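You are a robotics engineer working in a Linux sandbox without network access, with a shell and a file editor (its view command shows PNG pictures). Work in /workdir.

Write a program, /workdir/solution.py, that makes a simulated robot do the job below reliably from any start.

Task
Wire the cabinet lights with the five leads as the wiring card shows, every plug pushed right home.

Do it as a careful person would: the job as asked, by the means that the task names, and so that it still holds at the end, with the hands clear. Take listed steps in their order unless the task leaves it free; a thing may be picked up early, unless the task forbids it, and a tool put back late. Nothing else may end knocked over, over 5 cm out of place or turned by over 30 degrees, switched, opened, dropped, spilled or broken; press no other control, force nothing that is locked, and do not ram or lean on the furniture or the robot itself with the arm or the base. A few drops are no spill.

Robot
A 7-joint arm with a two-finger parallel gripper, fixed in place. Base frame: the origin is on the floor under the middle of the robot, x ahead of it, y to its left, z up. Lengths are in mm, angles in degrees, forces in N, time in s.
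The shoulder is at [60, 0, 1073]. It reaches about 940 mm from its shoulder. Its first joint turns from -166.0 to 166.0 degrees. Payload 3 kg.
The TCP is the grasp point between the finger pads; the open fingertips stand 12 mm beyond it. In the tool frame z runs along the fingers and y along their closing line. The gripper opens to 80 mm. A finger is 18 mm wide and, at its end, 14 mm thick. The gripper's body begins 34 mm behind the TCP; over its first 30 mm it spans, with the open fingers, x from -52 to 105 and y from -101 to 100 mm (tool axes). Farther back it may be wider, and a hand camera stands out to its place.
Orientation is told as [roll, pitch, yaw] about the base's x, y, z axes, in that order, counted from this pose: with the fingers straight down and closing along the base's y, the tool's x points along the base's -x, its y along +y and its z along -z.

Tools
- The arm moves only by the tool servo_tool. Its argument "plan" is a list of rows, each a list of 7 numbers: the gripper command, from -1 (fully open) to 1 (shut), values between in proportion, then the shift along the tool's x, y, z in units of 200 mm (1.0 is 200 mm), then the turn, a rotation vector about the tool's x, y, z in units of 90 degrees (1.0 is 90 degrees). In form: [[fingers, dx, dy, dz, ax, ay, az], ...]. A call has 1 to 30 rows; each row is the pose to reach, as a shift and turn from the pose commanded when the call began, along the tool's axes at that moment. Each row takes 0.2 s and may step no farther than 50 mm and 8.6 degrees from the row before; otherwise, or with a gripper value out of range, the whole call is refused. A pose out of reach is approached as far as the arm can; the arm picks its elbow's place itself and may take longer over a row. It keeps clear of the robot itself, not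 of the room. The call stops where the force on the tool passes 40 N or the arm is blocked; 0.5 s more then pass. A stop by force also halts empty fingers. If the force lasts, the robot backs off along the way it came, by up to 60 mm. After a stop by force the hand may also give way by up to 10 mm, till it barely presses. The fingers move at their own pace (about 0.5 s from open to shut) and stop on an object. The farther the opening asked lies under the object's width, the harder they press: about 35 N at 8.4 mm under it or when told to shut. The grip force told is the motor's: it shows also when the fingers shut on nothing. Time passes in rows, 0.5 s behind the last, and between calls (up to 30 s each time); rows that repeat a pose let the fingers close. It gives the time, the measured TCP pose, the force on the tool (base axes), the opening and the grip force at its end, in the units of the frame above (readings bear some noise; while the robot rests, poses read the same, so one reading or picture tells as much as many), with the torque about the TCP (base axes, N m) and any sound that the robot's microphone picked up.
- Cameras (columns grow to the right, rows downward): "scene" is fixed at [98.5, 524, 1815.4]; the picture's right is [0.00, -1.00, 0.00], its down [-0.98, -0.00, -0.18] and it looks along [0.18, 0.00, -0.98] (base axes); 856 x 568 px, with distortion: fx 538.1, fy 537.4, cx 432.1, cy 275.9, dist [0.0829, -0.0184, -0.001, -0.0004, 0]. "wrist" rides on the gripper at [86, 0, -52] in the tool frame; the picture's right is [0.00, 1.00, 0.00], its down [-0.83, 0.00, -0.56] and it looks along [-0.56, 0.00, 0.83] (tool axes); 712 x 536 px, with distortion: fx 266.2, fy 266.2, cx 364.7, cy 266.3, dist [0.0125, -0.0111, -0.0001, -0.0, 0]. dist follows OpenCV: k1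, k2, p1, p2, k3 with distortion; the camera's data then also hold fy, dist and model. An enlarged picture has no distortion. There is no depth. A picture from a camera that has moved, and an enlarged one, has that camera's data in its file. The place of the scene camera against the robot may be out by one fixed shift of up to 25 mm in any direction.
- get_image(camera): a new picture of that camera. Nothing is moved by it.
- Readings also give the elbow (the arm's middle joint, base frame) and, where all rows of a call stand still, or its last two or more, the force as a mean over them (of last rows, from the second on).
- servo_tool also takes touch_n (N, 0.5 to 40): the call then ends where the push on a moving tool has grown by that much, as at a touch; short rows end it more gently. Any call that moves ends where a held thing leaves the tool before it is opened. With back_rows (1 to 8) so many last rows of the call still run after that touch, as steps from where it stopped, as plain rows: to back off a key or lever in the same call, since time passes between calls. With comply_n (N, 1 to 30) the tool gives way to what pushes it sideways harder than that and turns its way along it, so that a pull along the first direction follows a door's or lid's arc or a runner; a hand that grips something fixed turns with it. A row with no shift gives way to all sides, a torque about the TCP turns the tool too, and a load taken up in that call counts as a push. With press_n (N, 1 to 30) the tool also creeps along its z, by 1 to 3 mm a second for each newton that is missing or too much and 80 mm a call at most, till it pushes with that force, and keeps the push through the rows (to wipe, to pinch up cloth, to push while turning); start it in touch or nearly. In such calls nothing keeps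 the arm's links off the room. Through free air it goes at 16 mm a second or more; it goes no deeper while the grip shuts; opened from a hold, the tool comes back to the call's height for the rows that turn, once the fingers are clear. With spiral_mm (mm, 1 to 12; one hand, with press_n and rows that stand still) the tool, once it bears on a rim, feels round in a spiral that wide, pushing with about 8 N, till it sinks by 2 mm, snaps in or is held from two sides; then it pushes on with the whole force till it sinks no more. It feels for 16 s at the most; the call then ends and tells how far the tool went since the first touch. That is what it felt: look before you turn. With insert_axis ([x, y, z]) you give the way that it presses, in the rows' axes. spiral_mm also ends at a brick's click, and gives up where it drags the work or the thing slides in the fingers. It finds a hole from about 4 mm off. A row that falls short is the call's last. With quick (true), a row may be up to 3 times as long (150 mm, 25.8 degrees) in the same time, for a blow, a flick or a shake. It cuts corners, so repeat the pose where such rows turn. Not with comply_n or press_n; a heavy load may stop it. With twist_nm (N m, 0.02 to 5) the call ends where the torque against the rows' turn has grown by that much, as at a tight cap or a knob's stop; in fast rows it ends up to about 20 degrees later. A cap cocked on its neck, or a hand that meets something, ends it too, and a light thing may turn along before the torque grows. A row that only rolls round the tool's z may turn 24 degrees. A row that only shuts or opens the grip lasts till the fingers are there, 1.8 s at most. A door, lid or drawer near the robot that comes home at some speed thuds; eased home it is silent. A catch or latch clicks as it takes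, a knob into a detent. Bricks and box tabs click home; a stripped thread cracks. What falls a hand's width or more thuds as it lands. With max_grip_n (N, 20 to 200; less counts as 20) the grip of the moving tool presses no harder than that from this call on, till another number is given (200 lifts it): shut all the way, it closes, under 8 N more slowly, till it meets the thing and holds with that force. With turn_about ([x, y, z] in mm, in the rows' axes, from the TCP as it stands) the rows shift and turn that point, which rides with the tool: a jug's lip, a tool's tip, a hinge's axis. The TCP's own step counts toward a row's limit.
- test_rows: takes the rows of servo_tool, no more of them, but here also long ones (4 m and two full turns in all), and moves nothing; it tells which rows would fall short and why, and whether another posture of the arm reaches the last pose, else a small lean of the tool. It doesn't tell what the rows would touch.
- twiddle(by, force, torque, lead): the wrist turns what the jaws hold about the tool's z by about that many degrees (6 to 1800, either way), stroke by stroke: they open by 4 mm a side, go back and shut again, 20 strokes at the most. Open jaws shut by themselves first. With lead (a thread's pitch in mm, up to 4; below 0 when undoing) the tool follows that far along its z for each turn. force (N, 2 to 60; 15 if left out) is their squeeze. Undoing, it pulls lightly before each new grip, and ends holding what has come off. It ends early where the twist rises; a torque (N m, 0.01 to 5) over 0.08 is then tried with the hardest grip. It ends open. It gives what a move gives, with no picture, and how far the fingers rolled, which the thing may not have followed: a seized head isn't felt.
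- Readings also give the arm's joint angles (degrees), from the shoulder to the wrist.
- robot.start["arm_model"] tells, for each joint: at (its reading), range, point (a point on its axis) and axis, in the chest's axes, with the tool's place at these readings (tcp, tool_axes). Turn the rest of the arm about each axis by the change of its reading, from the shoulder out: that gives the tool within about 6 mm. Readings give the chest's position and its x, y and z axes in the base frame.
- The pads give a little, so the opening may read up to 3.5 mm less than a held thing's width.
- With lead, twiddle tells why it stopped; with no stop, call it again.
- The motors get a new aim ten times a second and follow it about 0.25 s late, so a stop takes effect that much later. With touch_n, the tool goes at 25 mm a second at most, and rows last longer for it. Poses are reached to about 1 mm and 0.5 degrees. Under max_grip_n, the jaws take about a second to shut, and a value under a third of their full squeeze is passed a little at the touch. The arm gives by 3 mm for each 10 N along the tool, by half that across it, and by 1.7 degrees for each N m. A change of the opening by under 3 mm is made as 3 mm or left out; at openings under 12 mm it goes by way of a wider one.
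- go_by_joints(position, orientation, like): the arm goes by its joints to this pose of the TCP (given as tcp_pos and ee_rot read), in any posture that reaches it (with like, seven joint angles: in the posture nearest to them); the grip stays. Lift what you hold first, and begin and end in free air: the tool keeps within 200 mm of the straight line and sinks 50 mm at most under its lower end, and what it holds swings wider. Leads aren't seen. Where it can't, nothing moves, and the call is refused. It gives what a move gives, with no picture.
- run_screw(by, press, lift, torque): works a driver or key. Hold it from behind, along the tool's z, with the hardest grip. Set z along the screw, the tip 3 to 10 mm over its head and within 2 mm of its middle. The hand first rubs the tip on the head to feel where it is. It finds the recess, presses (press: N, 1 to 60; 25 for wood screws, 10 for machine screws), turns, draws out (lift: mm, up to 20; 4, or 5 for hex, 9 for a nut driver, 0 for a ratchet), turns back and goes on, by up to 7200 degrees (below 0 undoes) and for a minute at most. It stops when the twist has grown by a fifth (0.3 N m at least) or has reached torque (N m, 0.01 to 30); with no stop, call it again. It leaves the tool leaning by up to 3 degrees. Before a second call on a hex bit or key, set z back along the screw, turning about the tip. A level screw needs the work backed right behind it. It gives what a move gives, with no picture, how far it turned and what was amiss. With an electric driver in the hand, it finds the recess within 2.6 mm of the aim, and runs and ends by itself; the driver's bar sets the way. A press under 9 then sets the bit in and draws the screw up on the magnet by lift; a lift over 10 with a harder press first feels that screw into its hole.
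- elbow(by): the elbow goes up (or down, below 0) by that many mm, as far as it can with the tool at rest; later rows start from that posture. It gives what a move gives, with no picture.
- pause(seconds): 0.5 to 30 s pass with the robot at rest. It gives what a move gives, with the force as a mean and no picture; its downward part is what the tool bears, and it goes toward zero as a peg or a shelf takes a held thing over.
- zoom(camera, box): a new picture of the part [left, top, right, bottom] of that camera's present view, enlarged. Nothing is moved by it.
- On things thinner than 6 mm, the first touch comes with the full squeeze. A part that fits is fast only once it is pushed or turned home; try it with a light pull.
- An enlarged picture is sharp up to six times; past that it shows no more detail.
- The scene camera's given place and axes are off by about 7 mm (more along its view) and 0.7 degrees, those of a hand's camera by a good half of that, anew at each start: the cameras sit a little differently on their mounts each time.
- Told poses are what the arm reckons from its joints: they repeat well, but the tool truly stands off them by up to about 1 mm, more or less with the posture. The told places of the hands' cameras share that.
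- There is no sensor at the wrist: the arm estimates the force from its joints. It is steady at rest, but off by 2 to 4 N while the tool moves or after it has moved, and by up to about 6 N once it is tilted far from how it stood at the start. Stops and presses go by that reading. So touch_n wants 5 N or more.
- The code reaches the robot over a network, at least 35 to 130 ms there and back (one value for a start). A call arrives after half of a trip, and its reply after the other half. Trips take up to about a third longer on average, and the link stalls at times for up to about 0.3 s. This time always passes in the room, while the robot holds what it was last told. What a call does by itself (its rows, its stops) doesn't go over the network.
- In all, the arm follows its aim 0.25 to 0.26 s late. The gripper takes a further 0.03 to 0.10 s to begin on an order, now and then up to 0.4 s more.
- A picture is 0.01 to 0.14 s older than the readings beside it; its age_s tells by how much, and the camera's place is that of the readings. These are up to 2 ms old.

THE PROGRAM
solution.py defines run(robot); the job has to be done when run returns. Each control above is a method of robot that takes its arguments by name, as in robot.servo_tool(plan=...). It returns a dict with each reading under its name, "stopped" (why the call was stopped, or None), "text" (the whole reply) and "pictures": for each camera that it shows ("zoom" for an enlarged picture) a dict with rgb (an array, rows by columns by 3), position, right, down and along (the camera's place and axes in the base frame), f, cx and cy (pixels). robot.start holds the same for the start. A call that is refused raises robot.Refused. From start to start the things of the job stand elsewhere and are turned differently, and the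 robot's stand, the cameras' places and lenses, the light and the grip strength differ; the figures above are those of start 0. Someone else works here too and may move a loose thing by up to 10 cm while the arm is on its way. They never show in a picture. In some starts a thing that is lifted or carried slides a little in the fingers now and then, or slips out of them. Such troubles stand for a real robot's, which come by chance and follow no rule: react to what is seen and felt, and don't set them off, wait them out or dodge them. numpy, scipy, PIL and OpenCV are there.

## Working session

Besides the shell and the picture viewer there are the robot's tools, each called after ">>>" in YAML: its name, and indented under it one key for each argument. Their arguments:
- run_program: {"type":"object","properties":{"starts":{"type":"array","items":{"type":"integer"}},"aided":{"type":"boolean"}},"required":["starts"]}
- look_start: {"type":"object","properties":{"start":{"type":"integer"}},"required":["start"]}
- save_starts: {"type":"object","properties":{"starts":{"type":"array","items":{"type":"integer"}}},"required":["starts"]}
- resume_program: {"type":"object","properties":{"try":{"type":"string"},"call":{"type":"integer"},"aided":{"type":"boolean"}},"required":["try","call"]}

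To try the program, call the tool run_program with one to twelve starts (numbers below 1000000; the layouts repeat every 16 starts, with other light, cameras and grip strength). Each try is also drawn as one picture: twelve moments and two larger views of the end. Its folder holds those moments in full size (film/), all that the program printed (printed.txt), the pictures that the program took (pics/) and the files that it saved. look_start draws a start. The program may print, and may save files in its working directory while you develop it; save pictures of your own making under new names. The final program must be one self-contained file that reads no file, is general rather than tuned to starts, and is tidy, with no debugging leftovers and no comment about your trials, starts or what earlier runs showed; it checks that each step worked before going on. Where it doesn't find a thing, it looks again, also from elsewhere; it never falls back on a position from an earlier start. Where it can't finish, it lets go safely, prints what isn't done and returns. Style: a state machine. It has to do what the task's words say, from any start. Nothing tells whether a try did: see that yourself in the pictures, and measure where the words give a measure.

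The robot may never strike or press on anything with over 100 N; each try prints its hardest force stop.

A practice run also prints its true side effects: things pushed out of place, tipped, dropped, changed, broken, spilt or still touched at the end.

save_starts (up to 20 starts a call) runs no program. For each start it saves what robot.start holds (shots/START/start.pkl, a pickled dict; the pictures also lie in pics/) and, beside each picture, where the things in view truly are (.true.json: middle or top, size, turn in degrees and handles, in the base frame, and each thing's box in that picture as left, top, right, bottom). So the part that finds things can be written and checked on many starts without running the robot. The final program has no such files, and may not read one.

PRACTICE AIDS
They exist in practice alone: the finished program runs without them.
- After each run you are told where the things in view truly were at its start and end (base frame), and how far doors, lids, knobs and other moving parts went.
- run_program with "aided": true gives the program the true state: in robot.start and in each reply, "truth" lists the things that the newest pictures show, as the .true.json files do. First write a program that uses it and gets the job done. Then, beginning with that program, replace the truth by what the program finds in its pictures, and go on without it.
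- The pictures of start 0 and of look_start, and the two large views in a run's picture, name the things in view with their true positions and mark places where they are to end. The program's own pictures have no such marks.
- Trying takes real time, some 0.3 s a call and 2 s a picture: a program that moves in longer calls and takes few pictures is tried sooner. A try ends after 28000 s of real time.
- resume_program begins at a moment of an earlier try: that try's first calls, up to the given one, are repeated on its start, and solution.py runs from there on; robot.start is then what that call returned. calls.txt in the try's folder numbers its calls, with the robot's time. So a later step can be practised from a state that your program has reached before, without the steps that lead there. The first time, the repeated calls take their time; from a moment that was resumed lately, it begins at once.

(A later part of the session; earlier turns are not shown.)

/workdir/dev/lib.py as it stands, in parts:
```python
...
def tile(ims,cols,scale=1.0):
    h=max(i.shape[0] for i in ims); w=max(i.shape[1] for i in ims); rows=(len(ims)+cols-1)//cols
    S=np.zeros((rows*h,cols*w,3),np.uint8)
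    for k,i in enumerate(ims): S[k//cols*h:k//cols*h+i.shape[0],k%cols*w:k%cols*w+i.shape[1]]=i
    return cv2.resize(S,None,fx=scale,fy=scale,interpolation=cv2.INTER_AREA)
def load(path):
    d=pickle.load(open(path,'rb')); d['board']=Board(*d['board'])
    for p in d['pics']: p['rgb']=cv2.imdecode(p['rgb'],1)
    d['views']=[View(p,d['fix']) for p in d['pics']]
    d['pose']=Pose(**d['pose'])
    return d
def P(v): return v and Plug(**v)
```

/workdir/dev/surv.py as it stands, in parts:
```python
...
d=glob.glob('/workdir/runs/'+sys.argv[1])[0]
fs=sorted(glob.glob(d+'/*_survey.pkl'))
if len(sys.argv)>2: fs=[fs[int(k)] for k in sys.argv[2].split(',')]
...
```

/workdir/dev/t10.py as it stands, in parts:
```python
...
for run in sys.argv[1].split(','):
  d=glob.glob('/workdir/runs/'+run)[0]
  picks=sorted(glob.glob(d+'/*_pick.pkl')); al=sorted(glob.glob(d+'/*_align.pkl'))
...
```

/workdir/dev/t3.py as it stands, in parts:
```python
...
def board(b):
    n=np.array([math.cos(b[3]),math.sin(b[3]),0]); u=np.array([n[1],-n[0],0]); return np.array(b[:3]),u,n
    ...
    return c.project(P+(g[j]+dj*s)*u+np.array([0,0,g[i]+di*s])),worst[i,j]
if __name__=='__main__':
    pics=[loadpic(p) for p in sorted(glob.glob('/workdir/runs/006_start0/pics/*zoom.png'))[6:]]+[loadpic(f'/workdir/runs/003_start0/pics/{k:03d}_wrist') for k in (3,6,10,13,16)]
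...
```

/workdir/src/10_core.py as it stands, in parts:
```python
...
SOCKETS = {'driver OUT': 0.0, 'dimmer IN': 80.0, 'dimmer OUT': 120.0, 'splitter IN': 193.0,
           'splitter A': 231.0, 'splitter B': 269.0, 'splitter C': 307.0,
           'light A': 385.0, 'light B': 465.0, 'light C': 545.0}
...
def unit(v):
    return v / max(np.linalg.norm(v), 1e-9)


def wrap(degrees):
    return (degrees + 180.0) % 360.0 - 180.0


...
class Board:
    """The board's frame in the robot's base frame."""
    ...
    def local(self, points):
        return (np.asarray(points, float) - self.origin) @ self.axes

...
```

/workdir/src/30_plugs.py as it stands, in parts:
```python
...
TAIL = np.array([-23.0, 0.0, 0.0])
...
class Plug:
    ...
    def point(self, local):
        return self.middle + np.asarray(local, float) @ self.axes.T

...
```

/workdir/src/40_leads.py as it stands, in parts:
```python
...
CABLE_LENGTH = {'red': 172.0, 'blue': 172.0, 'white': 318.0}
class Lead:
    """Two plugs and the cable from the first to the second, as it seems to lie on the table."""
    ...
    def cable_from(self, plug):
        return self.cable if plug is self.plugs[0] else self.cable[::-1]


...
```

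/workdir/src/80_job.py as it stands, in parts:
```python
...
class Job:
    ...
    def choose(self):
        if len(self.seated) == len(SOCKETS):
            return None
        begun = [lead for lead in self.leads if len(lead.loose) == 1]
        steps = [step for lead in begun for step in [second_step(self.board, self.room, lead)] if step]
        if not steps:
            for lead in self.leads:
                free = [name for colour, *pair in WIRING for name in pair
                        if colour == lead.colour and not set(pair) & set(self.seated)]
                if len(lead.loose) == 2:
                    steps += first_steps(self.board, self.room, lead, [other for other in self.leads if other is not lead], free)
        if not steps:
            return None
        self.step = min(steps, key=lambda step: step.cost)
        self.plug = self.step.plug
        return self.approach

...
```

View /workdir/dev/a.png

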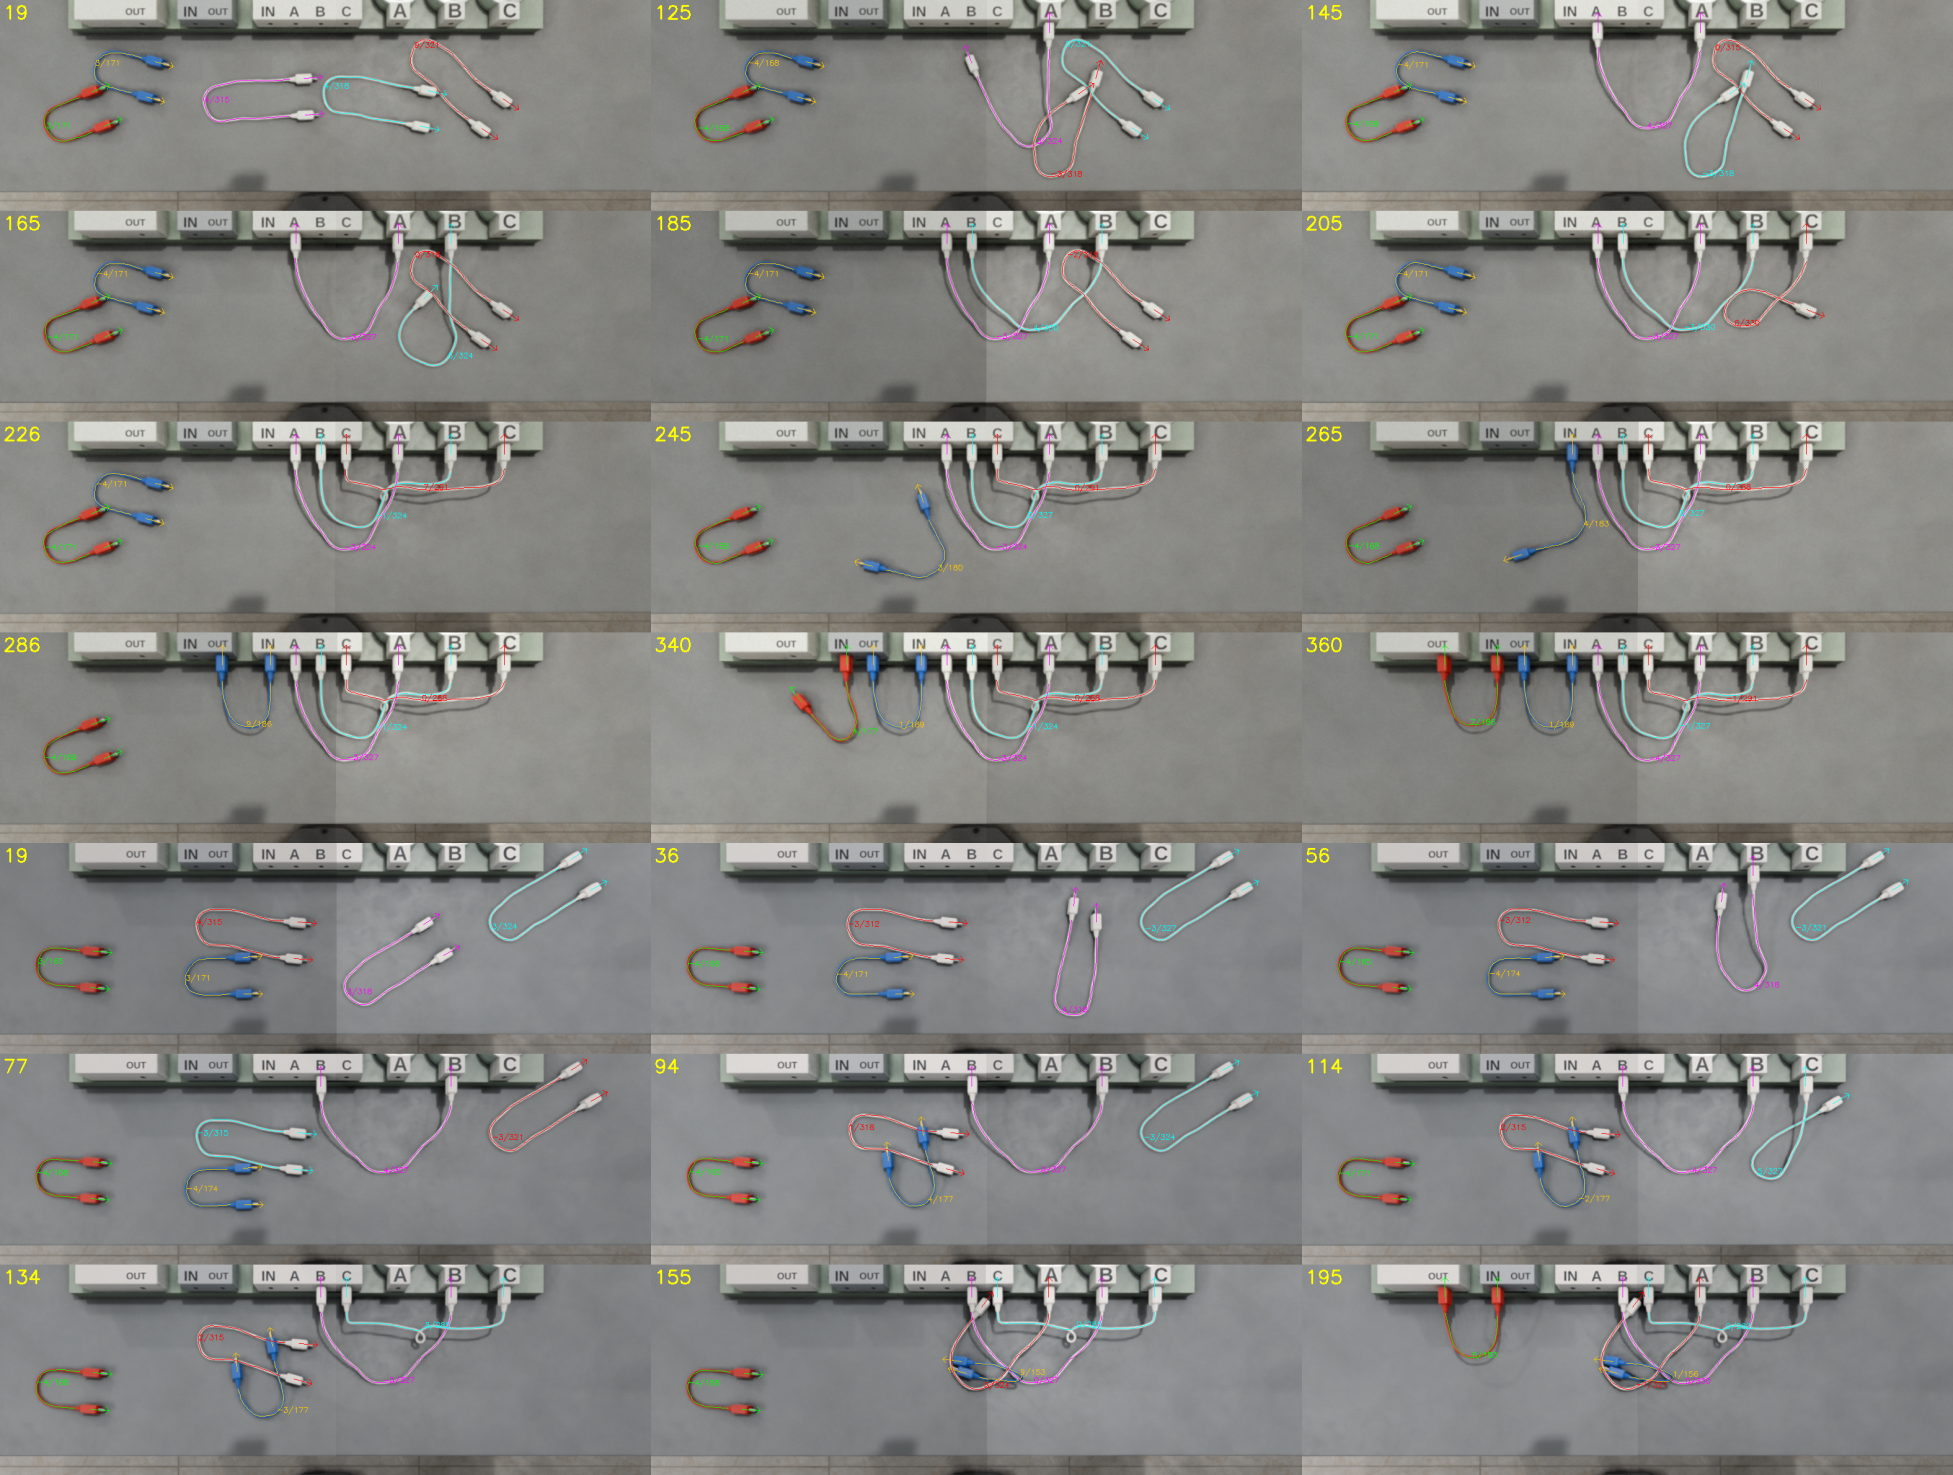

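```bash
cd /workdir/dev && cat > sim.py <<'E'
from lib import *
import re
def chain_of(board,lead,plug,n):
    other=lead.other(plug)
    pts=board.local(np.vstack([plug.point(TAIL),lead.cable_from(plug)[1:-1],other.point(TAIL)]))[:,:2]
    s=np.r_[0,np.cumsum(np.linalg.norm(np.diff(pts,axis=0),axis=1))]
    t=np.linspace(0,s[-1],n+1)
    nodes=np.c_[np.interp(t,s,pts[:,0]),np.interp(t,s,pts[:,1])]
    d=np.diff(nodes,axis=0)
    b=math.radians(board.yaw-90)
    ang=np.unwrap(np.r_[math.radians(plug.yaw)-b+np.pi,np.arctan2(d[:,1],d[:,0]),math.radians(other.yaw)-b])
    return nodes[0],ang,np.r_[np.linalg.norm(d,axis=1),23.]
def simulate(start,ang,lengths,path,spin,stiff,heavy,keep,lifted,its=2,rest=None):
    # path (C,T,2) tail positions, spin (C,T) angle change
    C,T=spin.shape; n=len(lengths)
    rest=keep*(np.diff(ang) if rest is None else rest)
    k=stiff/np.r_[lengths[0]/2,lengths[1:-1],lengths[0]/2]
    D=np.eye(n)-np.eye(n,k=-1); K=D.T*k@D
    arc=np.cumsum(lengths)
    fr=lengths*np.clip((arc-lifted)/40+0.5,0.02,1); fr[-2]+=heavy*0.3; fr[-1]=heavy*0.7
    th=np.tile(ang[1:],(C,1)); p0=np.tile(start,(C,1))
    later=np.maximum.outer(np.arange(n),np.arange(n))
    speed=np.ones((C,n)); out=[]
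    for t in range(T):
        d0=path[:,t]-p0
        u=lengths[:,None]*np.stack([np.cos(th),np.sin(th)],-1); nrm=u[...,::-1]*[-1,1]
        p=p0[:,None]+np.cumsum(u,1)
        bend=np.diff(np.c_[ang[0]+spin[:,t],th],axis=1)-rest
        g=(k*bend)@D
        G=nrm@nrm.transpose(0,2,1)
        pen=np.clip(p[...,1]+np.r_[np.full(n-1,4.),12.],0,None)*(abs(p[...,0]-245)<370)*(arc>lifted/2)*(p[...,1]<25)
        for _ in range(its):
            w=fr/(speed+0.3)
            W=np.cumsum(w[:,::-1],1)[:,::-1]
            cw=30.0*(pen>0); CW=np.cumsum(cw[:,::-1],1)[:,::-1]; CP=np.cumsum((cw*(pen+d0[:,None,1]))[:,::-1],1)[:,::-1]
            H=K+G*W[:,later]+nrm[...,1,None]*nrm[:,None,:,1]*CW[:,later]
            r=-g-(nrm@d0[...,None])[...,0]*W-nrm[...,1]*CP
            dth=np.clip(np.linalg.solve(H,r[...,None])[...,0],-0.3,0.3)
            speed=np.linalg.norm(d0[:,None]+np.cumsum(nrm*dth[...,None],1),axis=2)
        th=th+dth; p0=path[:,t]
        out.append(np.concatenate([p0[:,None],p0[:,None]+np.cumsum(lengths[:,None]*np.stack([np.cos(th),np.sin(th)],-1),1)],1))
    return np.stack(out,1),th
def cases(pat):
    out=[]
    for d in sorted(glob.glob('/workdir/runs/'+pat)):
        vias={}
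        n=0
        for line in open(d+'/log.txt'):
            m=re.match(r'#(\d+) ',line)
            if m: n=int(m[1])
            m=re.match(r'   step .* -> (\w+ \w+) (\[.*\]) c',line)
            if m: vias[n]=(m[1],eval(m[2]))
        fs=sorted(glob.glob(d+'/*.pkl')); sv=[i for i,f in enumerate(fs) if f.endswith('survey.pkl')]
        for a,b in zip(sv,sv[1:]):
            kinds={f.split('_')[-1][:-4]:f for f in fs[a+1:b]}
            if 'align' not in kinds: continue
            L=lambda f: pickle.load(open(f,'rb'))
            A,B,ap,al,pk=L(fs[a]),L(fs[b]),L(kinds['approach']),L(kinds['align']),L(kinds['pick']); board=Board(*A['board'])
            mk=lambda S:[Lead([P(p) for p in pl],c,k) for pl,c,k in S['leads']]
            plug=P(ap['plug'])
            lead,p=min(((l,p) for l in mk(A) for p in l.plugs),key=lambda x:np.linalg.norm(x[1].middle-plug.middle))
            if len(lead.loose)<2: continue
            socket,via=vias[A['n']]; x=SOCKETS[socket]
            s=board.local(p.point(TAIL))[:2]; tw=unit(board.local(lead.other(p).point(TAIL))[:2]-s)
            pl=np.array([s,s+8*tw,*via,[x,-62]]); sh=np.r_[0,np.cumsum(np.linalg.norm(np.diff(pl,axis=0),axis=1))]
            t=np.linspace(0,sh[-1],41)[1:]; path=np.c_[np.interp(t,sh,pl[:,0]),np.interp(t,sh,pl[:,1])]
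            spin=math.radians(al['pose']['yaw']-pk['pose']['yaw'])*t/sh[-1]
            end=[x,-36] if 'release' in kinds else [x,-103]
            path=np.vstack([path,np.linspace(path[-1],end,6)[1:]]); spin=np.r_[spin,[spin[-1]]*5]
            l2,p2=min(((l,p) for l in mk(B) for p in l.plugs if p.colour==plug.colour),key=lambda z:np.linalg.norm(board.local(z[1].point(TAIL))[:2]-end))
            out.append(dict(name=d[-8:]+' %d'%A['n'],board=board,lead=lead,plug=p,path=path,spin=spin,after=l2,after_plug=p2))
    return out
def predict(c,x,**kw):
    n=round(CABLE_LENGTH[c['lead'].colour]/16)
    st,ang,le=chain_of(c['board'],c['lead'],c['plug'],n)
    nodes,th=simulate(st,ang,le,c['path'][None],c['spin'][None],math.exp(x[0]),math.exp(x[1]),x[2],x[3]*100,**kw)
    st2,ang2,le2=chain_of(c['board'],c['after'],c['after_plug'],n)
    true=np.vstack([st2,st2+np.cumsum(le2[:,None]*np.c_[np.cos(ang2[1:]),np.sin(ang2[1:])],0)])
    return nodes[0,-1],true,math.degrees(th[0,-1]-ang2[-1])
def loss(cs,x):
    e=[]
    for c in cs:
        a,b,da=predict(c,x); d=np.linalg.norm(a-b,axis=1); e.append(np.sqrt(d.mean()+d[-1]+0.3*abs(wrap(da))))
    return np.mean(e)**2
if __name__=='__main__':
    cs=cases(sys.argv[1]); print(len(cs))
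    from scipy.optimize import minimize
    best=None
    for keep in (0.0,0.5,1.0):
        g=min(((loss(cs,[s,h,keep,l]),s,h,l) for s in (11,12.5,14,15.5) for h in (4,5.5) for l in (0.6,1.2)))
        r=minimize(lambda x:loss(cs,x),[g[1],g[2],keep,g[3]],method='Nelder-Mead',options=dict(maxfev=90,initial_simplex=np.array([g[1],g[2],keep,g[3]])+np.vstack([np.zeros(4),np.diag([.5,.5,.2,.3])])))
        print(keep,g,r.x.round(2),r.fun)
        if best is None or r.fun<best.fun: best=r
    ims=[]
    for c in cs:
        a,b,da=predict(c,best.x); im=np.full((300,420,3),255,np.uint8); o=np.array([c['path'][-1][0]-230,20])
        f=lambda p:np.round((p-o)*[1,-1]).astype(np.int32)
        cv2.polylines(im,[f(c['board'].local(c['lead'].cable)[:,:2])],False,(190,190,190),2); cv2.polylines(im,[f(c['path'])],False,(0,200,0),1)
        for q,col in ((b,(0,0,0)),(a,(0,0,255))): cv2.polylines(im,[f(q)],False,col,2); cv2.polylines(im,[f(q[-2:])],False,col,7)
        cv2.putText(im,c['name'],(5,290),0,.6,0,1); ims.append(im)
    cv2.imwrite('a.png',tile(ims,6,.7))
E
time python sim.py '009*'
```

```text
25
0.0 (np.float64(77.21220379119026), 12.5, 5.5, 1.2) [12.77  3.63  1.01  2.24] 33.05695991368531
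0.5 (np.float64(67.78387928658366), 14, 5.5, 1.2) [14.44  5.76  0.98  0.76] 29.946874921216207
1.0 (np.float64(31.615769043321777), 14, 5.5, 1.2) [13.84  5.11  1.05  1.71] 30.088733735500206
real	0m57.035s
user	0m56.993s
sys	0m0.116s
```

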